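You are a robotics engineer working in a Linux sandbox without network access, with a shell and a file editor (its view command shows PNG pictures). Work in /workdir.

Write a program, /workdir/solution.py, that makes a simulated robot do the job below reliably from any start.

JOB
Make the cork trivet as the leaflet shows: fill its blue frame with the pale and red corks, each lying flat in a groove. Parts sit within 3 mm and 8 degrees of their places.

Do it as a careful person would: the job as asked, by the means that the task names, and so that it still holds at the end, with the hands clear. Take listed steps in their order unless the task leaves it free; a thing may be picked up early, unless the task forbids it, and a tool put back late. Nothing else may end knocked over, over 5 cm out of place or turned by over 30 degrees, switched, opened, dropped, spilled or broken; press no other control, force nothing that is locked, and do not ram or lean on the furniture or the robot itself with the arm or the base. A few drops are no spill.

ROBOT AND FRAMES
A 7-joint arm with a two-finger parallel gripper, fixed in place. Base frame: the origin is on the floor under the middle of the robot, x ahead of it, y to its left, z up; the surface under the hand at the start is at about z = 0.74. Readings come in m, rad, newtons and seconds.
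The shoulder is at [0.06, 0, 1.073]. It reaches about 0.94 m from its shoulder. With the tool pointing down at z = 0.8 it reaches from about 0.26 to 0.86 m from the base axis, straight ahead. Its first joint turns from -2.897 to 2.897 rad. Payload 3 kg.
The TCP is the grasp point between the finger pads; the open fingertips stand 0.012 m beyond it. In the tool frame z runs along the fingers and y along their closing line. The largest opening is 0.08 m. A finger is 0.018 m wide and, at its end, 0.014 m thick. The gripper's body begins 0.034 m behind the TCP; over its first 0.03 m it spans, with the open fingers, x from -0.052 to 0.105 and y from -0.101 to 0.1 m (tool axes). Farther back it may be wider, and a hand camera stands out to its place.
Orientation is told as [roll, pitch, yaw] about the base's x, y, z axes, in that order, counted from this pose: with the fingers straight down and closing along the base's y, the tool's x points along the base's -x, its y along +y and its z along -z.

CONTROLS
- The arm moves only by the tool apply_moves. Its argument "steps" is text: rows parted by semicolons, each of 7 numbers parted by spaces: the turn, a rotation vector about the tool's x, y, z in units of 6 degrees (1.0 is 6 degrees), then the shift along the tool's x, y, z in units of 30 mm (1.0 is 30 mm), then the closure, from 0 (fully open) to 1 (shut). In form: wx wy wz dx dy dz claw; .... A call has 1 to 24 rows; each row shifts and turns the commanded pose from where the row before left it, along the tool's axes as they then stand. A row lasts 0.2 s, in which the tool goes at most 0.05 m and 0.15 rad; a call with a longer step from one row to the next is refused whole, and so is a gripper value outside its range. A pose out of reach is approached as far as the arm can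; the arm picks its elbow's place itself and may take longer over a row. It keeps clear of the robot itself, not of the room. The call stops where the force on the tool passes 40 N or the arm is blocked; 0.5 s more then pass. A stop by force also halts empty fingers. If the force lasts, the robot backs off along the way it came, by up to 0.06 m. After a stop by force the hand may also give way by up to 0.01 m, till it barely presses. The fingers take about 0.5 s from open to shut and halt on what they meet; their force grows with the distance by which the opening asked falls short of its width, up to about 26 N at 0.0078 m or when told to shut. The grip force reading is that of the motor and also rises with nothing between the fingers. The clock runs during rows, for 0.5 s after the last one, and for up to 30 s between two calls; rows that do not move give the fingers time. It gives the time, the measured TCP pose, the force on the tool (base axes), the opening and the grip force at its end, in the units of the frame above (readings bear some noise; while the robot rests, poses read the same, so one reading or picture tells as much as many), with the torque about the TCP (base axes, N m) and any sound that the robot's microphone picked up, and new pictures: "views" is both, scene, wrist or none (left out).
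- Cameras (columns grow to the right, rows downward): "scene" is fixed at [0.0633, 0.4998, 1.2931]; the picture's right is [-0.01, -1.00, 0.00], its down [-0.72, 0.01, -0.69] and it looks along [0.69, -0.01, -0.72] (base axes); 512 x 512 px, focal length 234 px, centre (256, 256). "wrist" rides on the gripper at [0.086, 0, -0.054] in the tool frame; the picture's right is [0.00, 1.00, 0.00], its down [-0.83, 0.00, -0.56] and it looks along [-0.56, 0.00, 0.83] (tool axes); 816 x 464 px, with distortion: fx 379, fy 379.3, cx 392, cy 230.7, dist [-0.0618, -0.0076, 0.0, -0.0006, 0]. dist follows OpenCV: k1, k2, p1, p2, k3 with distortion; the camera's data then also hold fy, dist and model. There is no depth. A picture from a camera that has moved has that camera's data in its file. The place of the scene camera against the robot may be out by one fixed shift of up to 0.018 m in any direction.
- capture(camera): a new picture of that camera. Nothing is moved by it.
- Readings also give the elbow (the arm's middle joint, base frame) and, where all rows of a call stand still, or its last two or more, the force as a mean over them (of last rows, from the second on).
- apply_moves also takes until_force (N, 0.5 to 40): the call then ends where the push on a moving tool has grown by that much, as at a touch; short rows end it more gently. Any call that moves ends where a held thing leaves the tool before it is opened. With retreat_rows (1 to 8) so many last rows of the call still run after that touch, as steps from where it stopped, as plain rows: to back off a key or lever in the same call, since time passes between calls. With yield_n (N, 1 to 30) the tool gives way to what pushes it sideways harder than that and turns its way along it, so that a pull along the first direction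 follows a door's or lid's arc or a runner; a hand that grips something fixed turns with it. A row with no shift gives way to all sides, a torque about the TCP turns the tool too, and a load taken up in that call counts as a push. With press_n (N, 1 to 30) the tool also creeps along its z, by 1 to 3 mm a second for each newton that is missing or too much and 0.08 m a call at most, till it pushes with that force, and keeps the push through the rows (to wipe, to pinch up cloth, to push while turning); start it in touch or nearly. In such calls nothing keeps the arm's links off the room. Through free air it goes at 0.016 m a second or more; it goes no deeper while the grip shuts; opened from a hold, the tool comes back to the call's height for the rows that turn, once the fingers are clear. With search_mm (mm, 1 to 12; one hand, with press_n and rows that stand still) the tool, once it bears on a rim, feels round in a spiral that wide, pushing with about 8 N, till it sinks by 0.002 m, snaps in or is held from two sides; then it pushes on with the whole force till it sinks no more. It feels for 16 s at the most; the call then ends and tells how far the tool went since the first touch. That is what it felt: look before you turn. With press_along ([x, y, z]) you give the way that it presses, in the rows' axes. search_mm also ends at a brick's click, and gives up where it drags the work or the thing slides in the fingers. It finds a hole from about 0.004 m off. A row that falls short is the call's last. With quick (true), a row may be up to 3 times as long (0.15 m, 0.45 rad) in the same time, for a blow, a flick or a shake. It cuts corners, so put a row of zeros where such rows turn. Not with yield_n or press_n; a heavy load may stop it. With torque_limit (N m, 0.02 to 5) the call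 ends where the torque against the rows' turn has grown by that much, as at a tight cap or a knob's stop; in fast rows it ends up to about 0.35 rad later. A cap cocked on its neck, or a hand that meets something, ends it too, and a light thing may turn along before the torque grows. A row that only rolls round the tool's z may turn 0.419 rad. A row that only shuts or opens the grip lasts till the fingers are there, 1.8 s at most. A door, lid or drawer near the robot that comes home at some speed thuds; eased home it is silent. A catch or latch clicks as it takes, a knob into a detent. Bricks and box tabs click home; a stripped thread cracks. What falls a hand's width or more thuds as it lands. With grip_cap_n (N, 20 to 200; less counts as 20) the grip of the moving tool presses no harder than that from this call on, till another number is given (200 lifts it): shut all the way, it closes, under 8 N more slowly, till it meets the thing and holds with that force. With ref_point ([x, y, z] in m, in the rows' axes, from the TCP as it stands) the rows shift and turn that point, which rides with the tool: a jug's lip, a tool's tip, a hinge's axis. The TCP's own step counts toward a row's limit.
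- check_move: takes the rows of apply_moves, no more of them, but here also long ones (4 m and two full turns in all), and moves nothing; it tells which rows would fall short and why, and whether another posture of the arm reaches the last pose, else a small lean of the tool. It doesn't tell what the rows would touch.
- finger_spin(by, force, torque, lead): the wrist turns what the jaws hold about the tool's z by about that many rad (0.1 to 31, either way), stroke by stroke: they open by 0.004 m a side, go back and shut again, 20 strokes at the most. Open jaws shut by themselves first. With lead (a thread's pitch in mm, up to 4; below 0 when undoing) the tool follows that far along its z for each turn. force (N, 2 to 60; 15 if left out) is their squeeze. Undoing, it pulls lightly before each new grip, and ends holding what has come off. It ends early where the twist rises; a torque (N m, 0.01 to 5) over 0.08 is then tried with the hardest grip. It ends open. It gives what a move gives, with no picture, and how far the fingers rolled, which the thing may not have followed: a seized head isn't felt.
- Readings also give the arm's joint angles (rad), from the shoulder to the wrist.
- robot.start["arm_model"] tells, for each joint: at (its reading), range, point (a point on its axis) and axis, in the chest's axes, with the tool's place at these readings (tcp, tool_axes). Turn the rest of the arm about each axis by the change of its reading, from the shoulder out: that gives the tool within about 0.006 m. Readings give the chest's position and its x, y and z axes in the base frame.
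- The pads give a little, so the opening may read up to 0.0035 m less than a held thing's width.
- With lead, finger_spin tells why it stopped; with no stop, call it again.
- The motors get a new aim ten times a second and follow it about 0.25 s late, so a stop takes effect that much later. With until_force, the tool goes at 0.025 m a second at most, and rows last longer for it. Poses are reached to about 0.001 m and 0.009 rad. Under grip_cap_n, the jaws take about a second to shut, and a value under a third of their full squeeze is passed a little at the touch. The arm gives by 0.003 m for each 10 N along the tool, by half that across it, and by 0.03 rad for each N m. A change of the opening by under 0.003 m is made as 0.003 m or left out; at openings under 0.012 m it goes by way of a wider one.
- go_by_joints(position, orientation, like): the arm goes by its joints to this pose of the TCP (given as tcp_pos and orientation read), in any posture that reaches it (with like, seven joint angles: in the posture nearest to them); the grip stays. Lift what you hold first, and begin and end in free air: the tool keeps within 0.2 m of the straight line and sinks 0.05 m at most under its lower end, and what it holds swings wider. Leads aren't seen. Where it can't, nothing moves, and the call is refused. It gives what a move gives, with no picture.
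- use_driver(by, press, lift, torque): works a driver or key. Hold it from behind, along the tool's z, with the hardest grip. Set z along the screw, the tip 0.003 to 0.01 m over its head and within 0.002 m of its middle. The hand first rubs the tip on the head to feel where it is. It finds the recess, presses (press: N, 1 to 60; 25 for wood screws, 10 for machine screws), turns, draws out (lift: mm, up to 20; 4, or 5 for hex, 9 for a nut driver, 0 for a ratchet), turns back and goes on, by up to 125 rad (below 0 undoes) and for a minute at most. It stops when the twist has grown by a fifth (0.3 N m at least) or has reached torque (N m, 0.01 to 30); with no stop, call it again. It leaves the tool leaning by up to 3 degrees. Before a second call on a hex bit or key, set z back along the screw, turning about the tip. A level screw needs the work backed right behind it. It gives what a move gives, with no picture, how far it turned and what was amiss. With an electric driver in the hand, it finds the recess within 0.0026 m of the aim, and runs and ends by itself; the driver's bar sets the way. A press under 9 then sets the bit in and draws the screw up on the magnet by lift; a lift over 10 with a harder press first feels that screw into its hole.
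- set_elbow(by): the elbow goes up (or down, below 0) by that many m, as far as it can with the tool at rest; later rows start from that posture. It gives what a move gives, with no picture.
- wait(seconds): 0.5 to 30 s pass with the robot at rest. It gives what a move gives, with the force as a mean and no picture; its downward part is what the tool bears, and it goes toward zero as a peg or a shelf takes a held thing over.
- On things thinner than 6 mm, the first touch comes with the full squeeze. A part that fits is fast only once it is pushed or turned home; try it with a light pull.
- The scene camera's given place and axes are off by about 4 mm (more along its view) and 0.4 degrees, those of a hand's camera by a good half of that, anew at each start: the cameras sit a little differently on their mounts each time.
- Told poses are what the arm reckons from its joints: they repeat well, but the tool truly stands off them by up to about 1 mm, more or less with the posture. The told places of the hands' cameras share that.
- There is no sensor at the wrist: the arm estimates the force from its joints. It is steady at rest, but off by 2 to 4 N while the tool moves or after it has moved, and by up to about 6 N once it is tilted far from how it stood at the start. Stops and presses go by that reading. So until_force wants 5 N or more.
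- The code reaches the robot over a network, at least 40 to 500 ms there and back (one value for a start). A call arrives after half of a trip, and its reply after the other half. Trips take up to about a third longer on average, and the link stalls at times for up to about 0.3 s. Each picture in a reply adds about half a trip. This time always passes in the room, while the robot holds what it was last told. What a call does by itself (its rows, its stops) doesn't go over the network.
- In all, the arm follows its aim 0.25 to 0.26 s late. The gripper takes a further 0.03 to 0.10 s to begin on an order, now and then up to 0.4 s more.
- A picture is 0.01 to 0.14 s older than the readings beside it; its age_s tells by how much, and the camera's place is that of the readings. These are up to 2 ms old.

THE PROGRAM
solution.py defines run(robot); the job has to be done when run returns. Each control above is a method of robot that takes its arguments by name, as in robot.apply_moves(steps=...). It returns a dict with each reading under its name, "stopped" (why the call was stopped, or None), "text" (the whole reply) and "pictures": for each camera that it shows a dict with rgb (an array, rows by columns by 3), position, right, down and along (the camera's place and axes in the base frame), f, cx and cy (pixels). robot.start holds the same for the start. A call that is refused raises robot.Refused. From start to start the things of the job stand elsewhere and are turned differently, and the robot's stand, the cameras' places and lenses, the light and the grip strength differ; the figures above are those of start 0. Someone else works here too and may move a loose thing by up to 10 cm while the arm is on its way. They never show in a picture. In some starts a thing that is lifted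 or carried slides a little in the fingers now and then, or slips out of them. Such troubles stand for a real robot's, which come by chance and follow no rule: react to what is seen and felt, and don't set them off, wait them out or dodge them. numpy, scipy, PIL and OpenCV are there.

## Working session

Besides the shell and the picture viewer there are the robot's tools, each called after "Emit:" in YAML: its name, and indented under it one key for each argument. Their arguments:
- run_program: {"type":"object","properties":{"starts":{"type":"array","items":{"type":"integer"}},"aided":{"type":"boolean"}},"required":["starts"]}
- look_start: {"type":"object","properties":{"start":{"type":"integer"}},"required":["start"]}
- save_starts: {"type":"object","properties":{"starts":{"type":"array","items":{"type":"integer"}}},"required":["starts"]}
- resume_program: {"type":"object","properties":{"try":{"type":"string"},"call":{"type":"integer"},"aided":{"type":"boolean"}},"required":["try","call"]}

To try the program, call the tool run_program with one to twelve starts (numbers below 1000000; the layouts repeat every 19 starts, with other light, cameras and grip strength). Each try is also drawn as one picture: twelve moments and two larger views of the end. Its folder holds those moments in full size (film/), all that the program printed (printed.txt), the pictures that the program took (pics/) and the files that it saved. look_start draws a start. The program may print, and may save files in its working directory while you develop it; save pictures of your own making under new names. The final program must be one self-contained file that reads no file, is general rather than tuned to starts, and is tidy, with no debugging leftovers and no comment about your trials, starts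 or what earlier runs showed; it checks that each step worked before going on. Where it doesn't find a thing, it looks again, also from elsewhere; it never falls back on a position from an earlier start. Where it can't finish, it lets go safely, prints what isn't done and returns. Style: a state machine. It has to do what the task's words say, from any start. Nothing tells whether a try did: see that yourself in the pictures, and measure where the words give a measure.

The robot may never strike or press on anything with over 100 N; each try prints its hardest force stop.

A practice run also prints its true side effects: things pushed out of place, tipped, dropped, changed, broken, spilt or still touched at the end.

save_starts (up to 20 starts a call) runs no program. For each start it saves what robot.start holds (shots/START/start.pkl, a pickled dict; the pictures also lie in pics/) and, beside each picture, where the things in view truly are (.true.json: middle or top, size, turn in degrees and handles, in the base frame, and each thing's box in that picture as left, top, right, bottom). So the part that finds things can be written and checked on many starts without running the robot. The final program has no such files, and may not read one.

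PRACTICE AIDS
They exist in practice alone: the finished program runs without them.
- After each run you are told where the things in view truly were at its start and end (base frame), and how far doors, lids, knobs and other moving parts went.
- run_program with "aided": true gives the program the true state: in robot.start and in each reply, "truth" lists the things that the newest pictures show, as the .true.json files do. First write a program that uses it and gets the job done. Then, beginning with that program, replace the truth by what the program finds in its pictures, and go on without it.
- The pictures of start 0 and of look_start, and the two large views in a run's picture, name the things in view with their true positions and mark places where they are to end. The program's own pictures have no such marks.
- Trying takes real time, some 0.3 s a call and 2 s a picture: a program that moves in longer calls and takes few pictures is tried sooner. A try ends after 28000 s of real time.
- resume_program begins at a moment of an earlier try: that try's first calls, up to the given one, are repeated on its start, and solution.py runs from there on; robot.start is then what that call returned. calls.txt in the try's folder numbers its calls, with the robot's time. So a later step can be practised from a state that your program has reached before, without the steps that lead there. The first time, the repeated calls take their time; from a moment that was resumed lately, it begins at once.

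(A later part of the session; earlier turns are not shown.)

Emit:
run_program:
  starts: [21,23,25,26,27,29]
  aided: true

```text
start 21: the program ran to its end; ended at 572 s after 244 calls; force stops 0; side effects: none; picture: runs/019_start21/film.png
truly, at the start (base frame, m): trivet frame middle [0.485, 0.378, 0.75], turned 55.0 degrees; pale cork middle [0.681, 0.331, 0.751], turned 40.0 degrees; pale cork middle [0.563, 0.256, 0.751], turned 81.0 degrees; pale cork middle [0.506, 0.626, 0.751], turned -139.0 degrees; pale cork middle [0.649, 0.162, 0.751], turned -152.0 degrees; pale cork middle [0.49, 0.583, 0.751], turned -129.0 degrees; pale cork middle [0.701, 0.218, 0.751], turned 42.0 degrees; pale cork middle [0.856, 0.196, 0.751], turned 34.0 degrees; pale cork middle [0.676, 0.079, 0.751], turned -111.0 degrees; pale cork middle [0.803, 0.165, 0.751], turned -9.0 degrees; pale cork middle [0.429, 0.625, 0.751], turned 167.0 degrees; red cork middle [0.282, 0.615, 0.751], turned 71.0 degrees; red cork middle [0.33, 0.43, 0.751], turned -144.0 degrees; red cork middle [0.631, 0.3, 0.751], turned 61.0 degrees; red cork middle [0.376, 0.485, 0.751], turned 8.0 degrees; red cork middle [0.352, 0.64, 0.751], turned 1.0 degrees
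truly, at the end (base frame, m): trivet frame middle [0.485, 0.378, 0.75], turned 55.0 degrees; pale cork middle [0.475, 0.385, 0.758], turned 145.0 degrees; pale cork middle [0.567, 0.383, 0.758], turned -104.0 degrees; pale cork middle [0.402, 0.373, 0.758], turned 145.0 degrees; pale cork middle [0.507, 0.298, 0.758], turned -114.0 degrees; pale cork middle [0.423, 0.358, 0.758], turned -35.0 degrees; pale cork middle [0.487, 0.313, 0.758], turned -35.0 degrees; pale cork middle [0.462, 0.457, 0.758], turned -103.0 degrees; pale cork middle [0.496, 0.37, 0.758], turned -35.0 degrees; pale cork middle [0.483, 0.442, 0.758], turned -103.0 degrees; pale cork middle [0.546, 0.397, 0.758], turned -104.0 degrees; red cork middle [0.447, 0.326, 0.758], turned -110.0 degrees; red cork middle [0.535, 0.359, 0.758], turned 55.0 degrees; red cork middle [0.519, 0.338, 0.758], turned 55.0 degrees; red cork middle [0.507, 0.41, 0.758], turned -109.0 degrees; red cork middle [0.435, 0.397, 0.758], turned -125.0 degrees
[244] All corks lie in their grooves. | calls 244 cpu 51

start 23: the program ran to its end; ended at 509 s after 240 calls; force stops 0; side effects: none; picture: runs/019_start23/film.png
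truly, at the start (base frame, m): trivet frame middle [0.443, 0.398, 0.75], turned 138.0 degrees; pale cork middle [0.608, 0.326, 0.751], turned 57.0 degrees; pale cork middle [0.515, 0.211, 0.751], turned 43.0 degrees; pale cork middle [0.327, 0.594, 0.751], turned -113.0 degrees; pale cork middle [0.584, 0.157, 0.751], turned -113.0 degrees; pale cork middle [0.378, 0.525, 0.751], turned -126.0 degrees; pale cork middle [0.636, 0.216, 0.751], turned 58.0 degrees; pale cork middle [0.776, 0.27, 0.751], turned 19.0 degrees; pale cork middle [0.655, 0.072, 0.751], turned -125.0 degrees; pale cork middle [0.706, 0.141, 0.751], turned -11.0 degrees; pale cork middle [0.264, 0.543, 0.751], turned -174.0 degrees; red cork middle [0.193, 0.618, 0.751], turned 52.0 degrees; red cork middle [0.317, 0.452, 0.751], turned -139.0 degrees; red cork middle [0.537, 0.267, 0.751], turned 78.0 degrees; red cork middle [0.338, 0.497, 0.751], turned 26.0 degrees; red cork middle [0.272, 0.716, 0.751], turned 59.0 degrees
truly, at the end (base frame, m): trivet frame middle [0.443, 0.398, 0.75], turned 138.0 degrees; pale cork middle [0.456, 0.335, 0.758], turned -133.0 degrees; pale cork middle [0.525, 0.411, 0.758], turned -121.0 degrees; pale cork middle [0.431, 0.462, 0.758], turned -99.0 degrees; pale cork middle [0.434, 0.388, 0.758], turned -125.0 degrees; pale cork middle [0.448, 0.481, 0.758], turned -93.0 degrees; pale cork middle [0.508, 0.392, 0.758], turned 48.0 degrees; pale cork middle [0.439, 0.316, 0.758], turned -132.0 degrees; pale cork middle [0.362, 0.386, 0.758], turned 48.0 degrees; pale cork middle [0.379, 0.404, 0.758], turned -123.0 degrees; pale cork middle [0.452, 0.407, 0.758], turned -121.0 degrees; red cork middle [0.49, 0.355, 0.758], turned 138.0 degrees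; red cork middle [0.395, 0.442, 0.758], turned -113.0 degrees; red cork middle [0.488, 0.428, 0.758], turned -92.0 degrees; red cork middle [0.415, 0.425, 0.758], turned -114.0 degrees; red cork middle [0.471, 0.372, 0.758], turned 138.0 degrees
[240] All corks lie in their grooves. | calls 240 cpu 39

start 25: the program ran to its end; ended at 648 s after 266 calls; force stops 0; side effects: none; picture: runs/019_start25/film.png
truly, at the start (base frame, m): trivet frame middle [0.564, 0.412, 0.75], turned 52.0 degrees; pale cork middle [0.72, 0.329, 0.751], turned 57.0 degrees; pale cork middle [0.625, 0.268, 0.751], turned 79.0 degrees; pale cork middle [0.49, 0.667, 0.751], turned -90.0 degrees; pale cork middle [0.705, 0.204, 0.751], turned -109.0 degrees; pale cork middle [0.504, 0.549, 0.751], turned -141.0 degrees; pale cork middle [0.591, 0.231, 0.751], turned 39.0 degrees; pale cork middle [0.881, 0.278, 0.751], turned 9.0 degrees; pale cork middle [0.76, 0.097, 0.751], turned -148.0 degrees; pale cork middle [0.795, 0.165, 0.751], turned 24.0 degrees; pale cork middle [0.423, 0.649, 0.751], turned -126.0 degrees; red cork middle [0.388, 0.599, 0.751], turned 98.0 degrees; red cork middle [0.397, 0.501, 0.751], turned -166.0 degrees; red cork middle [0.683, 0.295, 0.751], turned 65.0 degrees; red cork middle [0.464, 0.513, 0.751], turned 29.0 degrees; red cork middle [0.473, 0.776, 0.751], turned 21.0 degrees
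truly, at the end (base frame, m): trivet frame middle [0.564, 0.412, 0.75], turned 52.0 degrees; pale cork middle [0.563, 0.347, 0.758], turned 171.0 degrees; pale cork middle [0.647, 0.413, 0.758], turned 171.0 degrees; pale cork middle [0.502, 0.394, 0.758], turned -38.0 degrees; pale cork middle [0.626, 0.429, 0.758], turned 171.0 degrees; pale cork middle [0.574, 0.404, 0.758], turned 171.0 degrees; pale cork middle [0.583, 0.331, 0.758], turned 171.0 degrees; pale cork middle [0.481, 0.411, 0.758], turned 142.0 degrees; pale cork middle [0.545, 0.492, 0.758], turned 171.0 degrees; pale cork middle [0.565, 0.476, 0.758], turned 171.0 degrees; pale cork middle [0.554, 0.419, 0.758], turned 171.0 degrees; red cork middle [0.541, 0.381, 0.758], turned 52.0 degrees; red cork middle [0.588, 0.442, 0.758], turned 52.0 degrees; red cork middle [0.597, 0.369, 0.758], turned -128.0 degrees; red cork middle [0.612, 0.39, 0.758], turned 171.0 degrees; red cork middle [0.531, 0.453, 0.758], turned -128.0 degrees
[266] All corks lie in their grooves. | calls 266 cpu 56

start 26: the program ran to its end; ended at 429 s after 198 calls; force stops 0; side effects: none; picture: runs/019_start26/film.png
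truly, at the start (base frame, m): trivet frame middle [0.513, 0.372, 0.75], turned -45.0 degrees; pale cork middle [0.682, 0.321, 0.751], turned 13.0 degrees; pale cork middle [0.557, 0.218, 0.751], turned 59.0 degrees; pale cork middle [0.385, 0.59, 0.751], turned -113.0 degrees; pale cork middle [0.654, 0.186, 0.751], turned -153.0 degrees; pale cork middle [0.447, 0.555, 0.751], turned -128.0 degrees; pale cork middle [0.802, 0.283, 0.751], turned 33.0 degrees; pale cork middle [0.833, 0.221, 0.751], turned 6.0 degrees; pale cork middle [0.677, 0.081, 0.751], turned -141.0 degrees; pale cork middle [0.774, 0.114, 0.751], turned 49.0 degrees; pale cork middle [0.348, 0.537, 0.751], turned -146.0 degrees; red cork middle [0.287, 0.615, 0.751], turned 29.0 degrees; red cork middle [0.386, 0.443, 0.751], turned -135.0 degrees; red cork middle [0.607, 0.259, 0.751], turned 57.0 degrees; red cork middle [0.436, 0.476, 0.751], turned 20.0 degrees; red cork middle [0.396, 0.676, 0.751], turned 21.0 degrees
truly, at the end (base frame, m): trivet frame middle [0.513, 0.372, 0.75], turned -45.0 degrees; pale cork middle [0.431, 0.361, 0.758], turned 45.0 degrees; pale cork middle [0.503, 0.435, 0.758], turned -135.0 degrees; pale cork middle [0.521, 0.381, 0.758], turned -134.0 degrees; pale cork middle [0.595, 0.381, 0.758], turned -50.0 degrees; pale cork middle [0.504, 0.363, 0.758], turned -135.0 degrees; pale cork middle [0.505, 0.29, 0.758], turned 45.0 degrees; pale cork middle [0.522, 0.307, 0.758], turned 45.0 degrees; pale cork middle [0.577, 0.363, 0.758], turned 45.0 degrees; pale cork middle [0.449, 0.38, 0.758], turned 45.0 degrees; pale cork middle [0.521, 0.454, 0.758], turned -44.0 degrees; red cork middle [0.485, 0.326, 0.758], turned 135.0 degrees; red cork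 middle [0.485, 0.398, 0.758], turned -45.0 degrees; red cork middle [0.539, 0.418, 0.758], turned 135.0 degrees; red cork middle [0.558, 0.399, 0.758], turned -44.0 degrees; red cork middle [0.467, 0.344, 0.758], turned 135.0 degrees
[198] All corks lie in their grooves. | calls 198 cpu 28

start 27: the program ran to its end; ended at 460 s after 211 calls; force stops 0; side effects: none; picture: runs/019_start27/film.png
truly, at the start (base frame, m): trivet frame middle [0.483, 0.363, 0.75], turned -60.0 degrees; pale cork middle [0.669, 0.285, 0.751], turned 45.0 degrees; pale cork middle [0.54, 0.195, 0.751], turned 58.0 degrees; pale cork middle [0.362, 0.57, 0.751], turned -145.0 degrees; pale cork middle [0.622, 0.137, 0.751], turned -148.0 degrees; pale cork middle [0.407, 0.511, 0.751], turned -146.0 degrees; pale cork middle [0.675, 0.176, 0.751], turned 47.0 degrees; pale cork middle [0.843, 0.232, 0.751], turned 19.0 degrees; pale cork middle [0.681, 0.055, 0.751], turned -100.0 degrees; pale cork middle [0.817, 0.158, 0.751], turned 54.0 degrees; pale cork middle [0.315, 0.512, 0.751], turned -164.0 degrees; red cork middle [0.234, 0.619, 0.751], turned 48.0 degrees; red cork middle [0.331, 0.413, 0.751], turned -121.0 degrees; red cork middle [0.628, 0.231, 0.751], turned 31.0 degrees; red cork middle [0.373, 0.462, 0.751], turned 26.0 degrees; red cork middle [0.303, 0.658, 0.751], turned 27.0 degrees
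truly, at the end (base frame, m): trivet frame middle [0.483, 0.363, 0.75], turned -60.0 degrees; pale cork middle [0.424, 0.39, 0.758], turned -150.0 degrees; pale cork middle [0.565, 0.35, 0.758], turned -168.0 degrees; pale cork middle [0.491, 0.428, 0.758], turned 29.0 degrees; pale cork middle [0.542, 0.337, 0.758], turned -150.0 degrees; pale cork middle [0.514, 0.441, 0.758], turned 30.0 degrees; pale cork middle [0.472, 0.357, 0.758], turned -168.0 degrees; pale cork middle [0.453, 0.286, 0.758], turned -150.0 degrees; pale cork middle [0.475, 0.299, 0.758], turned -168.0 degrees; pale cork middle [0.402, 0.377, 0.758], turned 29.0 degrees; pale cork middle [0.495, 0.37, 0.758], turned 30.0 degrees; red cork middle [0.502, 0.329, 0.758], turned -169.0 degrees; red cork middle [0.432, 0.349, 0.758], turned -59.0 degrees; red cork middle [0.522, 0.4, 0.758], turned -60.0 degrees; red cork middle [0.534, 0.377, 0.758], turned -60.0 degrees; red cork middle [0.444, 0.326, 0.758], turned -60.0 degrees
[211] All corks lie in their grooves. | calls 211 cpu 32

start 29: the program ran to its end; ended at 563 s after 261 calls; force stops 0; side effects: none; picture: runs/019_start29/film.png
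truly, at the start (base frame, m): trivet frame middle [0.554, 0.352, 0.75], turned 117.0 degrees; pale cork middle [0.736, 0.279, 0.751], turned 62.0 degrees; pale cork middle [0.607, 0.197, 0.751], turned 51.0 degrees; pale cork middle [0.425, 0.566, 0.751], turned -119.0 degrees; pale cork middle [0.671, 0.104, 0.751], turned -124.0 degrees; pale cork middle [0.485, 0.507, 0.751], turned -122.0 degrees; pale cork middle [0.737, 0.189, 0.751], turned 50.0 degrees; pale cork middle [0.893, 0.278, 0.751], turned 33.0 degrees; pale cork middle [0.73, 0.03, 0.751], turned -120.0 degrees; pale cork middle [0.761, 0.115, 0.751], turned 27.0 degrees; pale cork middle [0.372, 0.524, 0.751], turned -140.0 degrees; red cork middle [0.433, 0.661, 0.751], turned 41.0 degrees; red cork middle [0.389, 0.432, 0.751], turned -139.0 degrees; red cork middle [0.658, 0.238, 0.751], turned 50.0 degrees; red cork middle [0.452, 0.458, 0.751], turned 29.0 degrees; red cork middle [0.323, 0.615, 0.751], turned 46.0 degrees
truly, at the end (base frame, m): trivet frame middle [0.554, 0.352, 0.75], turned 117.0 degrees; pale cork middle [0.544, 0.288, 0.758], turned -153.0 degrees; pale cork middle [0.635, 0.335, 0.758], turned -119.0 degrees; pale cork middle [0.565, 0.415, 0.758], turned -153.0 degrees; pale cork middle [0.496, 0.38, 0.758], turned -119.0 degrees; pale cork middle [0.588, 0.427, 0.758], turned -119.0 degrees; pale cork middle [0.612, 0.324, 0.758], turned 27.0 degrees; pale cork middle [0.52, 0.276, 0.758], turned 27.0 degrees; pale cork middle [0.474, 0.369, 0.758], turned 27.0 degrees; pale cork middle [0.543, 0.346, 0.758], turned -119.0 degrees; pale cork middle [0.566, 0.358, 0.758], turned 27.0 degrees; red cork middle [0.503, 0.34, 0.758], turned -63.0 degrees; red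 cork middle [0.537, 0.386, 0.758], turned -119.0 degrees; red cork middle [0.607, 0.363, 0.758], turned 117.0 degrees; red cork middle [0.594, 0.387, 0.758], turned 117.0 degrees; red cork middle [0.572, 0.317, 0.758], turned -119.0 degrees
[261] All corks lie in their grooves. | calls 261 cpu 52
```

```bash
cd /workdir; dev/odd.sh 019 | cut -c1-130 | head -150
```

```text
== 019_start21
[13] FAULT frame [ 0.005 -0.018  0.   ] 0
[14] frame [0. 0. 0.] -0.0 True
[14] state put_aside
[18] state inspect
[21] inspect 3 [-0.5  1.1  0. ] -0.72
[30] FAULT cork [-0.003 -0.068  0.   ]
[31] GONE [0.4242 0.5611 0.751 ]
[40] check 0.81 23.9 14.5
[40] state inspect
[43] inspect 3 [ 0.7 -0.3  0. ] -0.1
[43] groove 1 False 1.0 18.3 1.0 False
[57] FAULT frame [-0.032  0.019  0.   ] 5
[58] state put_aside
[62] state inspect
[65] inspect 3 [ 32.3 -22.    0. ] -0.09
[65] state inspect
[68] inspect 3 [-0.2 -0.2  0. ] 0.11
[68] stray pale True 0.57 (array([0.5236, 0.2606, 0.7518]), 1)
[102] lay 4 TOUCH 0.8 [0.2 0.8 7.7]
[103] frame [10.3 -7.1  0. ] -0.02 True
[104] lay 4 TOUCH 0.8 [-0.  -0.4  6. ]
[147] FAULT frame [-0.035  0.013  0.   ] -1
[148] frame [ 2.  10.7  0. ] 0.84 True
[148] state put_aside
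[152] state inspect
[155] inspect 3 [-0.5 -0.4  0. ] -0.04
[155] stray pale False -0.34 (array([0.4829, 0.3763, 0.7756]), 2)
[183] check 0.73 19.4 3.2
[183] state roll
[184] roll [0.4899 0.5829 0.751 ] [ 4. 11. 19.] 11.0
[187] state roll
[188] roll [0.5054 0.6266 0.751 ] [-45.  -9.  -0.] 7.0
[196] state put_aside
[219] check 0.69 24.3 16.3
[219] state inspect
[222] inspect 3 [-0.3 -0.2  0. ] 0.13
[222] groove 15 False 0.88 18.6 0.4 False
[223] grip ends red [0.352  0.6404 0.751 ] [3. 0. 0.] moved [ 3.  -3.1  0. ] 6.6 14.5
[240] state inspect
[243] inspect 3 [0.4 0.2 0. ] -0.16
[244] All corks lie in their grooves.
== 019_start23
[50] frame [3.7 3.8 0. ] -0.14 True
[53] FAULT cork [ 0.027 -0.017  0.   ]
[54] GONE [0.222  0.4965 0.751 ]
[104] FAULT frame [-0.033  0.015  0.   ] 9
[105] frame [15.7  0.3  0. ] -8.85 True
[105] state put_aside
[109] state inspect
[112] inspect 3 [0.1 0.2 0. ] -0.11
[112] stray red False -0.32 (array([0.4732, 0.4308, 0.7757]), 1)
[131] FAULT cork [-0.084  0.021  0.   ]
[132] GONE [0.6245 0.1638 0.751 ]
[146] FAULT frame [ 0.04  -0.058  0.   ] -18
[147] frame [0.6 0.7 0. ] 0.59 True
[147] state put_aside
[151] state inspect
[154] inspect 3 [-0.3 -0.7  0. ] -0.07
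[154] stray red False -0.32 (array([0.4738, 0.4312, 0.7756]), 1)
[163] FAULT cork [-0.003 -0.014  0.   ]
[164] grip ends pale [0.6086 0.327  0.751 ] [58.  0. 12.] moved [ 2.4 13.   0. ] 6.2 9.1
[175] grip sides pale [0.7764 0.2706 0.751 ] [-70.   0. -32.] moved [-3.4 -1.9  0. ] 7.0 2.2
[179] state put_aside
[188] FAULT frame [ 0.014 -0.014  0.   ] 0
[189] frame [0.9 1.  0. ] 0.15 True
[189] state put_aside
[193] state inspect
[196] inspect 3 [4.1 5.6 0. ] -0.08
[202] aim (array([-1.2,  0. ,  3.2]), (0.2))
[219] FAULT frame [ 0.062 -0.069  0.   ] 0
[220] frame [0. 0. 0.] 0.0 True
[220] state put_aside
[224] state inspect
[227] inspect 3 [0.6 0.9 0. ] -0.01
[227] stray pale False -0.46 (array([0.443 , 0.3284, 0.7769]), 1)
[227] stray red False -0.31 (array([0.4729, 0.4296, 0.776 ]), 7)
[236] state inspect
[239] inspect 3 [0. 0. 0.] 0.01
[239] stray red False -0.31 (array([0.4723, 0.4293, 0.7761]), 6)
[240] All corks lie in their grooves.
== 019_start25
[17] check 0.77 24.3 14.3
[17] state inspect
[20] inspect 3 [-0.1  0.1  0. ] -0.01
[20] groove 0 False 1.0 18.5 0.5 False
[43] FAULT frame [ 0.02  -0.047  0.   ] 16
[44] frame [-0.7 -3.   0. ] -0.1 True
[44] state put_aside
[48] state inspect
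[51] inspect 3 [-0.2 -0.   0. ] 0.17
[69] FAULT cork [-0.064  0.014  0.   ]
[70] grip ends red [0.397  0.5009 0.751 ] [193.  -0. -22.] moved [ -2.8 -26.8   0. ] 6.6 10.8
[93] FAULT frame [ 0.059 -0.066  0.   ] 0
[94] frame [0. 0. 0.] 0.0 True
[94] state put_aside
[98] state inspect
[101] inspect 3 [ 0.  -0.3  0. ] 0.03
[128] FAULT cork [-0.048  0.07   0.   ]
[129] GONE [0.3392 0.6691 0.751 ]
[143] FAULT frame [-0.084  0.018  0.   ] 0
[144] frame [0. 0. 0.] 0.0 True
[144] state put_aside
[148] state inspect
[151] inspect 3 [20.3 25.5  0. ] 0.31
[151] state inspect
[154] inspect 3 [-0.1  0.1  0. ] 0.04
[188] state put_aside
[206] state put_aside
[210] state roll
[211] roll [0.8804 0.2781 0.751 ] [193.   4. -33.] 10.3
[214] state roll
[215] roll [0.8679 0.2756 0.751 ] [194.  -3. -27.] 10.9
[218] state roll
[219] roll [0.8543 0.2732 0.751 ] [192.  -1. -20.] 10.8
[222] state roll
[223] roll [0.8457 0.2725 0.751 ] [192.  -3. -17.] 10.3
[235] check 0.73 23.6 12.6
[235] state inspect
[238] inspect 3 [ 0.  -0.1  0. ] 0.01
[238] groove 15 False 0.85 18.7 0.9 False
[247] state roll
[249] roll [0.4727 0.7769 0.751 ] [189.   3. -44.] 10.4
[262] state inspect
[265] inspect 3 [-0.   0.2  0. ] -0.05
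[266] All corks lie in their grooves.
== 019_start26
[26] FAULT cork [ 0.049 -0.006  0.   ]
[27] GONE [0.7042 0.1815 0.751 ]
[45] FAULT cork [0.013 0.041 0.   ]
[46] GONE [0.4486 0.5188 0.751 ]
[55] FAULT cork [ 0.05  -0.015  0.   ]
[56] GONE [0.6554 0.246  0.751 ]
[110] FAULT cork [-0.026  0.054  0.   ]
[112] GONE [0.2037 0.6384 0.751 ]
[117] FAULT frame [-0.008  0.004  0.   ] -20
[118] frame [ 0.3 -0.4  0. ] -0.25 True
[118] state put_aside
[122] state inspect
[125] inspect 3 [0.3 0.3 0. ] 0.0
[194] state inspect
[197] inspect 3 [-0.1  0.   0. ] -0.07
[197] stray pale False -0.4 (array([0.5064, 0.3687, 0.7774]), 8)
[198] All corks lie in their grooves.
== 019_start27
[40] FAULT frame [-0.015  0.006  0.   ] 11
[41] frame [-1.1  1.4  0. ] -0.25 True
[41] state put_aside
[45] state inspect
[48] inspect 3 [-8.9 -5.5  0. ] 0.24
```

```bash
cd /workdir; cat src/20_view.py; sed -n 60,161p src/30_frame.py
```

```text
# ---------------------------------------------------------------------------------- pictures

class View:
    """A picture with its camera's place, and its colours as measured against the grey table."""

    def __init__(self, picture, white=1.0):
        self.rgb = (picture["rgb"] / np.asarray(white)).astype(np.float32)
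        self.origin = np.array(picture["position"], float)
        self.axes = np.array([picture[k] for k in ("right", "down", "along")], float)
        self.focal = np.array([picture["f"], picture.get("fy", picture["f"])], float)
        self.centre = np.array([picture["cx"], picture["cy"]], float)
        self.dist = np.array(picture.get("dist", np.zeros(5)), float)
        self.size = np.array(self.rgb.shape[1::-1])
        self.hidden = np.zeros(self.rgb.shape[:2], np.uint8)

    def project(self, points):
        """Pixels of points; far outside the picture for points that the lens cannot show."""
        local = (points - self.origin) @ self.axes.T
        x, y = np.moveaxis(local[..., :2] / np.maximum(local[..., 2:], 1e-6), -1, 0)
        k1, k2, p1, p2, k3 = self.dist
        r2 = np.minimum(x * x + y * y, 3.0)
        gain = 1 + r2 * (k1 + r2 * (k2 + r2 * k3))
        bent = np.stack([x * gain + 2 * p1 * x * y + p2 * (r2 + 2 * x * x),
                         y * gain + p1 * (r2 + 2 * y * y) + 2 * p2 * x * y], -1)
        return np.where((r2 < 3.0)[..., None], bent * self.focal + self.centre, -1e4)

    def rays(self, pixels):
        matrix = np.array([[self.focal[0], 0, self.centre[0]], [0, self.focal[1], self.centre[1]], [0, 0, 1]])
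        flat = cv2.undistortPoints(np.array(pixels, float).reshape(-1, 1, 2), matrix, self.dist).reshape(-1, 2)
        return unit(np.column_stack([flat, np.ones(len(flat))]) @ self.axes)

    def beyond(self, points):
        """The places at the table's height that the points stand in front of."""
        rays = points - self.origin
        return self.origin + rays * (TABLE_Z - self.origin[2]) / np.minimum(rays[..., 2:], -1e-3)

    def shows(self, pixels, border=2):
        """Which pixels lie in the picture and are not hidden."""
        inside = np.all((pixels >= border) & (pixels < self.size - 1 - border), -1)
        index = np.where(inside[..., None], np.rint(pixels), 0).astype(int)
        return inside & (self.hidden[index[..., 1], index[..., 0]] == 0)

    def hide(self, corners):
        """Mark the convex body with these corners as standing in the way."""
        local = (corners - self.origin) @ self.axes.T
        pixels = self.project(corners[local[:, 2] > 0.01])
        pixels = pixels[pixels[:, 0] > -1e3]
        if len(pixels) >= 3:
            cv2.fillConvexPoly(self.hidden, cv2.convexHull(np.rint(pixels).astype(np.int32)), 1)

    def without(self, bodies):
        """A copy of the view in which these bodies are hidden, too."""
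        view = copy.copy(self)
        view.hidden = self.hidden.copy()
        for corners in bodies:
            view.hide(corners)
        return view

    def sample(self, pixels):
        flat = pixels.reshape(-1, pixels.shape[-2], 2).astype(np.float32)
        colours = cv2.remap(self.rgb, flat, None, cv2.INTER_LINEAR, borderMode=cv2.BORDER_REPLICATE)
        return colours.reshape(*pixels.shape[:-1], 3)

    def plan(self, points):
        """The colours at a grid of points, and which of them are in sight."""
        pixels = self.project(points)
        return self.sample(pixels), self.shows(pixels)


def grid_on_plane(centre, yaw, half_x, half_y, step):
    """A level grid of points round `centre`: columns run along `yaw`, rows to its left."""
    xs, ys = np.arange(-half_x, half_x + step / 2, step), np.arange(-half_y, half_y + step / 2, step)
    return centre + xs[None, :, None] * heading(yaw) + ys[:, None, None] * heading(yaw + np.pi / 2)


def tints(colours):
    """Log ratios of red to green and of green to blue, which do not depend on brightness."""
    logs = np.log(colours + 4.0)
    return logs[..., 0] - logs[..., 1], logs[..., 1] - logs[..., 2]


def looks(colour, colours):
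    """Which of the colours can be of a thing of that colour."""
    rg, gb = tints(colours)
    if colour == BLUE:
        return (rg < -0.2) & (rg + gb < -0.32)
    if colour == RED:
        return (rg > 0.48) & (gb < np.maximum(0.15, 0.4 * (rg - 0.3)))
    return (rg + gb > 0.33) & (gb > 0.17) & (rg > 0.03) & (rg < 0.48)


def looks_grey(colours):
    rg, gb = tints(colours)
    return (abs(rg) < 0.075) & (abs(gb) < 0.085)


def strength(colour, colours):
    """A linear measure of that colour, which falls most steeply at the edge of such a thing."""
    red, green, blue = np.moveaxis(colours, -1, 0)
    return {BLUE: blue - red, RED: red - green, PALE: red - blue}[colour]


def profiles(view, pixels, normals, reach, smear=1):
    """Colours along the normals through the pixels, with the offsets and which lines are in sight."""
    offsets = np.arange(-reach - 3, reach + 3.01, 0.5)
    sideways = normals[:, ::-1] * [-1, 1]
    lines = pixels[:, None] + normals[:, None] * offsets[:, None]
    colours = np.mean([view.sample(lines + k * sideways[:, None]) for k in range(-smear, smear + 1)], 0)
    return offsets, colours, view.shows(lines)


def peaks(offsets, response):
    """Offset (to a fraction of a step), index and height of each row's highest inner value."""
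    rows = np.arange(len(response))
    index = np.argmax(response[:, 6:-6], 1) + 6
    before, top, after = (response[rows, index + k] for k in (-1, 0, 1))
    shift = 0.5 * (before - after) / np.minimum(before - 2 * top + after, -1e-6)
    is_peak = (top >= before) & (top >= after)
    return offsets[index] + 0.5 * np.clip(shift, -1, 1), index, np.where(is_peak, top, 0.0)


def find_edges(view, colour, pixels, normals, reach, smear=1):
    """Where a thing of that colour ends along each normal: offsets, and which were found."""
    offsets, colours, in_sight = profiles(view, pixels, normals, reach, smear)
    fall = -gaussian_filter1d(strength(colour, colours), 2, order=1, axis=1)
    found, index, height = peaks(offsets, fall * in_sight)
    rows = np.arange(len(pixels))
    good = (height > 0.8) & in_sight[rows, index - 5] & in_sight[rows, index + 5]
    return found, good & looks(colour, colours[rows, index - 5])


    normals = unit(tangents[:, ::-1] * [-1, 1] + 1e-9)
    return pixels, normals * np.where((normals * outward).sum(1) < 0, -1, 1)[:, None]


def outline_lines(view, frame):
    """Points of the frame's outline as that view has it, with the directions along it and outwards."""
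    spread = np.linspace(-0.074, 0.074, 38)
    eye = frame.to_local(view.origin)
    local, along, across = [], [], []
    for side in range(4):
        out, aside = heading(side * np.pi / 2), heading((side + 1) * np.pi / 2)
        height = 0.0 if eye @ out > FRAME_HALF else FRAME_HEIGHT
        local.append(out * FRAME_HALF + UP * height + spread[:, None] * aside)
        along.append(np.tile(aside, (len(spread), 1)))
        across.append(np.tile(out, (len(spread), 1)))
    return map(np.concatenate, (local, along, across))


def outline_marks(view, frame, reach):
    """Points of the frame's outline, where they are seen, and their normals."""
    local, along, across = outline_lines(view, frame)
    pixels, normals = line_samples(view, frame, local, along, across)
    offsets, good = find_edges(view, BLUE, pixels, normals, reach, smear=2)
    return local[good], (pixels + normals * offsets[:, None])[good], normals[good]


def divider_lines(turned=False):
    """Points on the dividers' tops, with the directions along and across them."""
    spread = np.linspace(-0.018, 0.018, 6)
    x_axis, y_axis = np.eye(3)[:2]
    lines = []
    for i, j in itertools.product((-1, 0, 1), repeat=2):
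        middle = np.array([i * CELL_PITCH, j * CELL_PITCH, DIVIDER_HEIGHT])
        lines.append((middle, x_axis, y_axis) if (i + j) % 2 == turned else (middle, y_axis, x_axis))
    for i, j in itertools.product((-1, 0, 1), (-0.5, 0.5)):
        lines.append((np.array([i * CELL_PITCH, j * CELL_PITCH, DIVIDER_HEIGHT]), x_axis, y_axis))
        lines.append((np.array([j * CELL_PITCH, i * CELL_PITCH, DIVIDER_HEIGHT]), y_axis, x_axis))
    return (np.concatenate([middle + spread[:, None] * along for middle, along, _ in lines]),
            np.repeat([line[1] for line in lines], len(spread), 0),
            np.repeat([line[2] for line in lines], len(spread), 0))


def divider_marks(view, frame, reach):
    """Points of the dividers' bright tops, where they are seen, their normals and their brightness."""
    local, along, across = divider_lines()
    pixels, normals = line_samples(view, frame, local, along, across)
    offsets, colours, in_sight = profiles(view, pixels, normals, reach, smear=3)
    ridge = -gaussian_filter1d(np.log(colours.mean(2) + 4), 1.6, order=2, axis=1)
    found, _, height = peaks(offsets, ridge)
    good = in_sight.all(1) & (height > 0.004) & looks(BLUE, colours[:, 0]) & looks(BLUE, colours[:, -1])
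    return local[good], (pixels + normals * found[:, None])[good], normals[good], height[good]


def mark_errors(view, frame, marks):
    local, pixels, normals = marks[:3]
    return ((view.project(frame.to_world(local)) - pixels) * normals).sum(1)


def fit_frame(views, guess, reaches, slack=0.02):
    """Fit the frame's outline; `slack` is how far off the guess is likely to be."""
    change = np.zeros(3)
    for reach in reaches:
        marks = [outline_marks(view, guess.shifted(change), reach) for view in views]

        def errors(values):
            return np.concatenate([*(mark_errors(view, guess.shifted(values), found) for view, found in zip(views, marks)),
                                   values / [slack, slack, slack / FRAME_HALF]])

        change = least_squares(errors, change, loss="soft_l1", x_scale=0.001).x
    return guess.shifted(change)


def has_moved(view, frame):
    """Whether a side of the frame's outline has bare table inside it or blue outside it, or most of it is no blue rim."""
    local, _, across = outline_lines(view, frame)
    colours, in_sight = view.plan(frame.to_world(np.array([local - 0.0027 * across, local + 0.004 * across])))
    inner, outer = cv2.blur(colours, (3, 1))
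    wrong = (looks_grey(inner) & in_sight[0]) | (looks(BLUE, outer) & in_sight[1])
    wrong, sought = wrong.reshape(4, -1).sum(1), in_sight.any(0).reshape(4, -1).sum(1)
    rim = (looks(BLUE, inner) & ~looks(BLUE, outer))[in_sight.all(0)]
    return bool(np.any((wrong >= 6) & (wrong > 0.3 * sought)) or rim.sum() < 0.45 * len(rim))


def seek_frame(views, old):
    """The frame, empty or not, somewhere near its old place: the square with most blue and least grey."""
    step, options = 0.003, []
    side = round(2 * FRAME_HALF / step)
    for yaw in old.yaw + np.radians(np.arange(-45, 45, 3)):
        grid = grid_on_plane(at_height(old.centre, FRAME_HEIGHT * 0.7), yaw, 0.24, 0.24, step)
        votes = sum(in_sight * (1.0 * looks(BLUE, colours) - looks_grey(colours)) for colours, in_sight in (v.plan(grid) for v in views))
        scores = cv2.blur(votes, (side, side), borderType=cv2.BORDER_CONSTANT)
        options.append((scores.max(), Frame(at_height(grid.reshape(-1, 3)[np.argmax(scores)], 0), yaw)))
    return fit_frame(views, max(options, key=lambda option: option[0])[1], (16, 8, 4, 2))


def turn_to_weave(views, frame):
    """Of the two ways that a square outline allows, the frame whose dividers show in the views."""
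    options = [frame, frame.shifted([0, 0, np.pi / 2])]
    scores = [sum(np.minimum(divider_marks(view, option, 2)[3], 0.03).sum() for view in views) for option in options]
    return options[int(np.argmax(scores))]
```

```bash
cd /workdir; sed -n '/^\[96\]/,/^\[108\]/p' runs/019_start21/trace.txt | cut -c1-150; python3 dev/logs.py calls 019_start21 97 108 | cut -c1-220; python3 dev/logs.py show 019_start21 "[101,103,106]" 3; dev/odd.sh 019_start27 | cut -c1-130;  dev/odd.sh 019_start29 | cut -c1-130
```

```text
[96] grip ends pale [0.6769 0.0794 0.751 ] [70.  0.  0.] moved [ 0.6 -0.4  0. ] 6.7 14.5
[96] state grasp
[99] gap 0.0462
[100] state carry
[101] state aim
[101] aim (array([ 0.3, -0.8, -1.2]), np.float64(0.1))
[101] frame [ 0.1 -0.2  0. ] 0.35 False
[101] state lay
[102] lay 4 stopped in row 8: the force on the tool changed by as much as was asked; the commanded pose now lies on the row's line, as far along as th
[103] state aim
[103] aim (array([ 0. , -0.2,  0.2]), np.float64(0.1))
[103] frame [10.3 -7.1  0. ] -0.02 True
[103] state lay
[104] lay 4 stopped in row 8: the force on the tool changed by as much as was asked; the commanded pose now lies on the row's line, as far along as th
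[106] state check
[106] frame [-0.2  0.3  0. ] 0.11 False
[106] check 0.94 19.2 0.5
[106] state choose
[106] state approach
[107] grip ends pale [0.6809 0.3318 0.751 ] [40.  0. 22.] moved [-0.6  0.9  0. ] 4.9 10.8
[107] state grasp
[110] gap 0.0462
[111] state carry
[112] state aim
[112] aim (array([ 0.4, -0.7, -0.1]), np.float64(0.3))
[112] frame [ 1.  -0.5  0. ] 0.08 False
[112] state lay
[113] lay 4 None 0.8 [-0.9  0.7  1.2]
[115] state check
[115] frame [ 1.6 -1.   0. ] 0.13 False
[115] check 0.94 18.7 0.1
[115] state choose
[115] state approach
[116] grip ends red [0.3757 0.4844 0.751 ] [8. 0. 0.] moved [ 0.2 -0.9  0. ] 6.7 14.5
[116] state grasp
[119] gap 0.0462
[120] state carry
[121] state aim
[121] aim (array([ 1. , -0.7, -0.8]), np.float64(0.0))
[121] frame [ 0.6 -0.5  0. ] 0.5 False
[121] state lay
[122] lay 5 None 8.3 [-0.3  0.1 -0.6]
[124] state check
[124] frame [0.  0.1 0. ] -0.02 False
[124] check 0.97 19.0 0.6
[124] state choose
[124] state approach
[125] grip ends red [0.2615 0.5079 0.751 ] [72.  0.  0.] moved [ 1.2 -0.1  0. ] 6.7 14.5
[125] state grasp
[128] gap 0.0462
[129] state carry
[130] state aim
[130] aim (array([ 0.2, -0.7, -0.6]), np.float64(0.0))
[130] frame [ 0.3 -0.6  0. ] 0.15 False
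[130] state lay
[131] lay 5 None 8.3 [-0.3  0.2 -0.1]
[133] state check
[133] frame [-0.1 -0.4  0. ] -0.02 False
[133] check 1.0 19.0 0.6
[133] state choose
[133] state approach
[134] grip ends red [0.2822 0.6152 0.751 ] [71.  0.  0.] moved [ 0.4 -0.6  0. ] 6.7 14.5
[134] state grasp
[137] gap 0.0462
[138] state carry
[139] state aim
[139] aim (array([ 0.1, -0.6, -1.2]), np.float64(0.2))
[139] frame [0.1 1.  0. ] -0.02 False
[139] state lay
[140] lay 5 None 8.8 [-0.3  0.2 -0.1]
[142] state check
[142] frame [0.2 0.9 0. ] -0.04 False
[142] check 1.0 19.2 0.2
[142] state choose
[142] state approach
[143] grip ends red [0.2276 0.595  0.751 ] [61.  0.  0.] moved [-0.2 -0.5  0. ] 6.7 14.5
[143] state grasp
[146] gap 0.0462
[147] state carry
[147] FAULT frame [-0.035  0.013  0.   ] -1
[148] state aim
[148] aim (array([ 1.1, -0.7, -1.1]), np.float64(0.0))
[148] frame [ 2.  10.7  0. ] 0.84 True
[148] state put_aside
[152] state choose
[152] state inspect
[155] inspect 3 [-0.5 -0.4  0. ] -0.04
[155] groove 0 True 0.99 18.6 2.2 False
[155] groove 1 True 0.99 18.4 0.5 False
[155] groove 2 True 0.89 18.6 0.9 False
[155] groove 3 True 0.89 18.3 0.2 False
[155] groove 4 True 1.0 17.8 0.1 False
[155] groove 5 True 1.0 18.0 0.4 False
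[155] groove 6 True 1.0 18.1 0.8 False
[155] groove 7 True 0.94 18.4 1.1 False
[155] groove 8 True 0.97 18.5 3.1 False
[155] groove 9 True 0.96 18.2 2.0 False
[155] groove 10 True 0.88 18.3 0.7 False
[155] groove 11 False 0.0 18.0 0.0 True
[155] groove 12 False 0.0 18.0 0.0 True
[155] groove 13 False 0.0 18.0 0.0 True
[155] groove 14 False 0.0 18.0 0.0 True
[155] groove 15 False 0.0 18.0 0.0 True
[155] groove 16 False 0.0 18.0 0.0 True
[155] groove 17 False 0.0 18.0 0.0 True
[155] stray pale False -0.34 (array([0.4829, 0.3763, 0.7756]), 2)
[155] stray red False 0.0 None
[155] state choose
[155] state approach
[156] grip ends red [0.3539 0.4297 0.751 ] [54.  0.  0.] moved [ 0.  -0.2  0. ] 6.7 9.6
[156] state grasp
[159] gap 0.0462
[160] state carry
[161] state aim
[161] aim (array([ 0.4, -0.6, -0.6]), np.float64(0.0))
[161] frame [0.3 0.2 0. ] 0.02 False
[161] state lay
[162] lay 5 None 7.8 [ 0.1  0.5 -0.6]
[164] state check
[164] frame [0.2 0.2 0. ] 0.0 False
[164] check 1.0 19.2 0.4
[164] state choose
[164] state approach
[165] grip sides pale [0.8043 0.1648 0.751 ] [81.  0.  0.] moved [-0.9 -0.8  0. ] 7.0 6.5
[165] state grasp
[168] gap 0.021
[169] state carry
[170] state aim
[170] aim (array([ 0.2, -0.7, -0.9]), np.float64(0.1))
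[170] frame [ 0.5 -0.3  0. ] 0.03 False
[170] state lay
[171] lay 6 None 15.3 [-0.9 -0.9  0.5]
[173] state check
[173] frame [ 0.5 -0.6  0. ] 0.11 False
[173] check 0.97 19.5 2.3
[173] state choose
[173] state approach
[174] grip sides pale [0.8576 0.1964 0.751 ] [125. -10.   0.] moved [0.6 0.1 0. ] 7.0 1.2
[174] state grasp
[177] gap 0.021
[178] state carry
[180] state aim
[180] aim (array([-0.7, -0.8, -0.4]), np.float64(0.9))
[180] frame [ 0.7 -0.5  0. ] 0.05 False
[180] state lay
[181] lay 6 None 15.8 [ 0.9  0.3 -0.8]
[183] state check
[183] frame [ 0.4 -0.9  0. ] 0.08 False
[183] check 0.73 19.4 3.2
[183] state choose
[183] state roll
[184] roll [0.4899 0.5829 0.751 ] [ 4. 11. 19.] 11.0
[187] state choose
[187] state roll
[188] roll [0.5054 0.6266 0.751 ] [-45.  -9.  -0.] 7.0
[191] state choose
[191] state approach
[192] grip sides pale [0.4808 0.5727 0.751 ] [-40.   0.  12.] moved [-0.6 -0.   0. ] 6.5 0.4
[192] state grasp
[195] gap 0.021
[196] state put_aside
[200] state choose
[200] state approach
[201] grip ends pale [0.3766 0.4933 0.751 ] [49.  0.  0.] moved [ 0.9 -0.3  0. ] 6.7 14.5
[201] state grasp
[204] gap 0.0462
[205] state carry
[206] state aim
[206] aim (array([ 0.2, -0.6, -0.2]), np.float64(0.2))
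[206] frame [-0.  -0.2  0. ] -0.05 False
[206] state lay
[207] lay 6 None 0.8 [-0.4  0.1 -0. ]
[209] state check
[209] frame [-0.4 -0.1  0. ] -0.06 False
[209] check 0.91 18.9 0.2
[209] state choose
[209] state approach
[210] grip sides pale [0.4966 0.6189 0.751 ] [-49.  10.  -0.] moved [ 0.1 -0.6  0. ] 7.0 1.2
[210] state grasp
[213] gap 0.021
[214] state carry
[216] state aim
[216] aim (array([-0.3, -0.8, -0.2]), np.float64(0.1))
[216] frame [ 0.6 -0.1  0. ] 0.03 False
[216] state lay
[217] lay 6 None 15.8 [ 0.4  0.3 -0.5]
[219] state check
[219] frame [0.4 0.4 0. ] 0.08 False
[219] check 0.69 24.3 16.3
[219] state choose
[219] state inspect
[222] inspect 3 [-0.3 -0.2  0. ] 0.13
[222] groove 0 True 1.0 18.2 0.5 False
[222] groove 1 True 0.99 17.8 1.1 False
[222] groove 2 True 0.85 18.3 2.1 False
[222] groove 3 True 0.94 18.0 0.1 False
[222] groove 4 True 1.0 17.7 1.0 False
[222] groove 5 True 0.99 17.8 0.8 False
[222] groove 6 True 1.0 17.9 0.6 False
[222] groove 7 True 0.99 18.2 1.1 False
[222] groove 8 True 1.0 18.2 1.0 False
[222] groove 9 True 0.99 18.2 1.0 False
[222] groove 10 True 0.97 18.2 2.0 False
[222] groove 11 True 1.0 18.0 0.3 False
[222] groove 12 True 1.0 18.1 0.8 False
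[222] groove 13 True 1.0 18.3 1.1 False
[222] groove 14 True 0.88 18.2 0.1 False
[222] groove 15 False 0.88 18.6 0.4 False
[222] groove 16 False 0.0 18.0 0.0 True
[222] groove 17 False 0.0 18.0 0.0 True
[222] stray pale False 0.0 None
[222] stray red False 0.0 None
[222] state choose
[222] state approach
[223] grip ends red [0.352  0.6404 0.751 ] [3. 0. 0.] moved [ 3.  -3.1  0. ] 6.6 14.5
[223] state grasp
[226] gap 0.0462
[227] state carry
[228] state aim
[228] aim (array([ 1.1, -0.8,  0. ]), np.float64(0.2))
[228] frame [ 0.6 -0.3  0. ] 0.03 False
[228] state lay
[229] lay 7 None 7.3 [-0.8 -0.   0.4]
[231] state check
[231] frame [ 0.9 -0.5  0. ] -0.07 False
[231] check 0.97 19.1 0.1
[231] state choose
[231] state approach
[232] grip ends red [0.7507 0.252  0.751 ] [79.  0. 22.] moved [ 1.6 -1.8  0. ] 6.6 6.3
[232] state grasp
[235] gap 0.0462
[236] state carry
[237] state aim
[237] aim (array([ 0.6, -0.7, -0.3]), np.float64(0.0))
[237] frame [ 0.7 -0.5  0. ] -0.05 False
[237] state lay
[238] lay 7 None 7.8 [-0.2  0.3  0.3]
[240] state check
[240] frame [ 0.3 -0.6  0. ] -0.02 False
[240] check 1.0 19.1 0.1
[240] state choose
[240] state inspect
[243] inspect 3 [0.4 0.2 0. ] -0.16
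[243] groove 0 True 0.99 17.8 0.5 False
[243] groove 1 True 0.99 17.3 0.8 False
[243] groove 2 True 0.86 18.1 0.6 False
[243] groove 3 True 0.91 18.0 1.0 False
[243] groove 4 True 1.0 17.5 1.4 False
[243] groove 5 True 1.0 17.6 1.1 False
[243] groove 6 True 1.0 17.6 0.3 False
[243] groove 7 True 1.0 17.7 0.1 False
[243] groove 8 True 1.0 18.1 1.2 False
[243] groove 9 True 0.99 17.6 0.9 False
[243] groove 10 True 0.99 17.8 0.8 False
[243] groove 11 True 1.0 17.8 0.8 False
[243] groove 12 True 1.0 17.6 0.3 False
[243] groove 13 True 0.99 18.2 0.1 False
[243] groove 14 True 0.96 18.1 0.6 False
[243] groove 15 True 0.91 18.7 1.3 False
[243] groove 16 True 1.0 17.9 1.6 False
[243] groove 17 True 1.0 17.9 1.7 False
[243] stray pale False 0.0 None
[243] stray red False 0.0 None
[243] state choose
[243] state finish
[244] All corks lie in their grooves.
97 231.6 2   [0.6774, 0.0802, 0.8083] [-0.0, -0.0, 1.22] gap 0.0571 0.0 [-0.8, 1.6, 2.8]  
98 234.4 10 F  [0.6775, 0.0793, 0.7673] [-0.0, 0.0, 1.22] gap 0.0571 0.1 [-0.2, 0.7, 2.3]  
99 235.7 2   [0.6775, 0.0793, 0.7673] [-0.0, 0.0, 1.22] gap 0.0462 35.1 [-0.3, 0.8, 2.4]  
100 237.2 4   [0.6769, 0.0799, 0.8068] [-0.0, 0.0, 1.22] gap 0.0462 35.3 [0.8, 0.0, 1.8]  
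101 242.3 22  P [0.4961, 0.371, 0.8068] [0.0, 0.0, -0.61] gap 0.0462 34.5 [-2.6, 1.0, 2.6]  
102 244.8 8 F  [0.4964, 0.3716, 0.7823] [0.0, 0.0, -0.61] gap 0.0462 35.0 [-1.1, -2.9, 3.9] stopped in row 8: the force on the tool changed by as much as was asked; the commanded pose now lies on the row's line, as far a
103 246.2 3  P [0.4958, 0.3702, 0.8058] [0.0, 0.0, -0.61] gap 0.0462 34.2 [-0.5, 0.3, 1.2]  
104 248.7 8 F  [0.4962, 0.3707, 0.7807] [0.0, 0.0, -0.61] gap 0.0462 35.3 [0.3, 0.9, 2.0] stopped in row 8: the force on the tool changed by as much as was asked; the commanded pose now lies on the row's line, as far alo
105 250.0 2   [0.4963, 0.3707, 0.7807] [0.0, 0.0, -0.61] gap 0.0523 0.0 [0.0, 0.8, 2.1]  
106 251.1 2  P [0.4966, 0.3717, 0.8152] [0.0, 0.0, -0.61] gap 0.0523 0.1 [0.4, 0.8, 2.1]  
107 255.2 15  P [0.6606, 0.3133, 0.8181] [0.0, -0.39, 0.7] gap 0.0571 0.0 [-1.1, 1.4, 1.4]  
== 019_start27
[40] FAULT frame [-0.015  0.006  0.   ] 11
[41] frame [-1.1  1.4  0. ] -0.25 True
[41] state put_aside
[45] state inspect
[48] inspect 3 [-8.9 -5.5  0. ] 0.24
[48] state inspect
[51] inspect 3 [0.  0.1 0. ] 0.04
[65] FAULT frame [-0.041  0.014  0.   ] 0
[66] frame [ 0.4 -0.8  0. ] 0.01 True
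[66] state put_aside
[70] state inspect
[73] inspect 3 [12.1  6.8  0. ] -0.01
[73] state inspect
[76] inspect 3 [-0.2 -0.2  0. ] 0.04
[85] FAULT cork [ 0.045 -0.025  0.   ]
[86] GONE [0.6739 0.2058 0.751 ]
[140] FAULT cork [0.008 0.066 0.   ]
[141] GONE [0.2412 0.6858 0.751 ]
[150] FAULT cork [ 0.004 -0.056  0.   ]
[152] GONE [0.6721 0.2291 0.751 ]
[207] state inspect
[210] inspect 3 [0.1 0.1 0. ] 0.04
[211] All corks lie in their grooves.
== 019_start29
[51] lay 3 TOUCH 2.3 [-0.1 -0.2  7.7]
[62] state put_aside
[66] state inspect
[69] inspect 3 [6.7 3.9 0. ] -0.13
[83] FAULT frame [-0.043  0.047  0.   ] 0
[84] frame [ 0.5 -1.1  0. ] -0.17 True
[84] state put_aside
[88] state inspect
[91] inspect 3 [0.1 0.7 0. ] -0.21
[97] aim (array([ 3. ,  0. , -3.2]), (0.1))
[127] FAULT cork [0.008 0.011 0.   ]
[128] grip ends red [0.282  0.5283 0.751 ] [69.  0.  0.] moved [ -8.4 -11.    0. ] 6.9 14.5
[169] FAULT frame [-0.07   0.043  0.   ] 0
[170] frame [0. 0. 0.] 0.0 True
[170] state put_aside
[174] state inspect
[177] inspect 3 [8.1 4.2 0. ] -0.04
[191] state put_aside
[195] state roll
[197] roll [0.8926 0.2776 0.751 ] [202.   5. -49.] 4.8
[200] state roll
[201] roll [0.8855 0.2723 0.751 ] [201.  -1. -41.] 8.1
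[204] state roll
[205] roll [0.8735 0.2653 0.751 ] [203.   4. -35.] 10.2
[208] state roll
[209] roll [0.8674 0.262  0.751 ] [148.  -4. -13.] 9.6
[212] state roll
[213] roll [0.8487 0.2499 0.751 ] [150.  -2.  -5.] 11.0
[221] FAULT frame [ 0.008 -0.013  0.   ] 15
[223] frame [-2.5 -0.9  0. ] -15.43 True
[223] state put_aside
[227] state inspect
[230] inspect 3 [0.7 0.4 0. ] 0.2
[257] state inspect
[260] inspect 3 [-0.1  0.2  0. ] -0.0
[261] All corks lie in their grooves.
```

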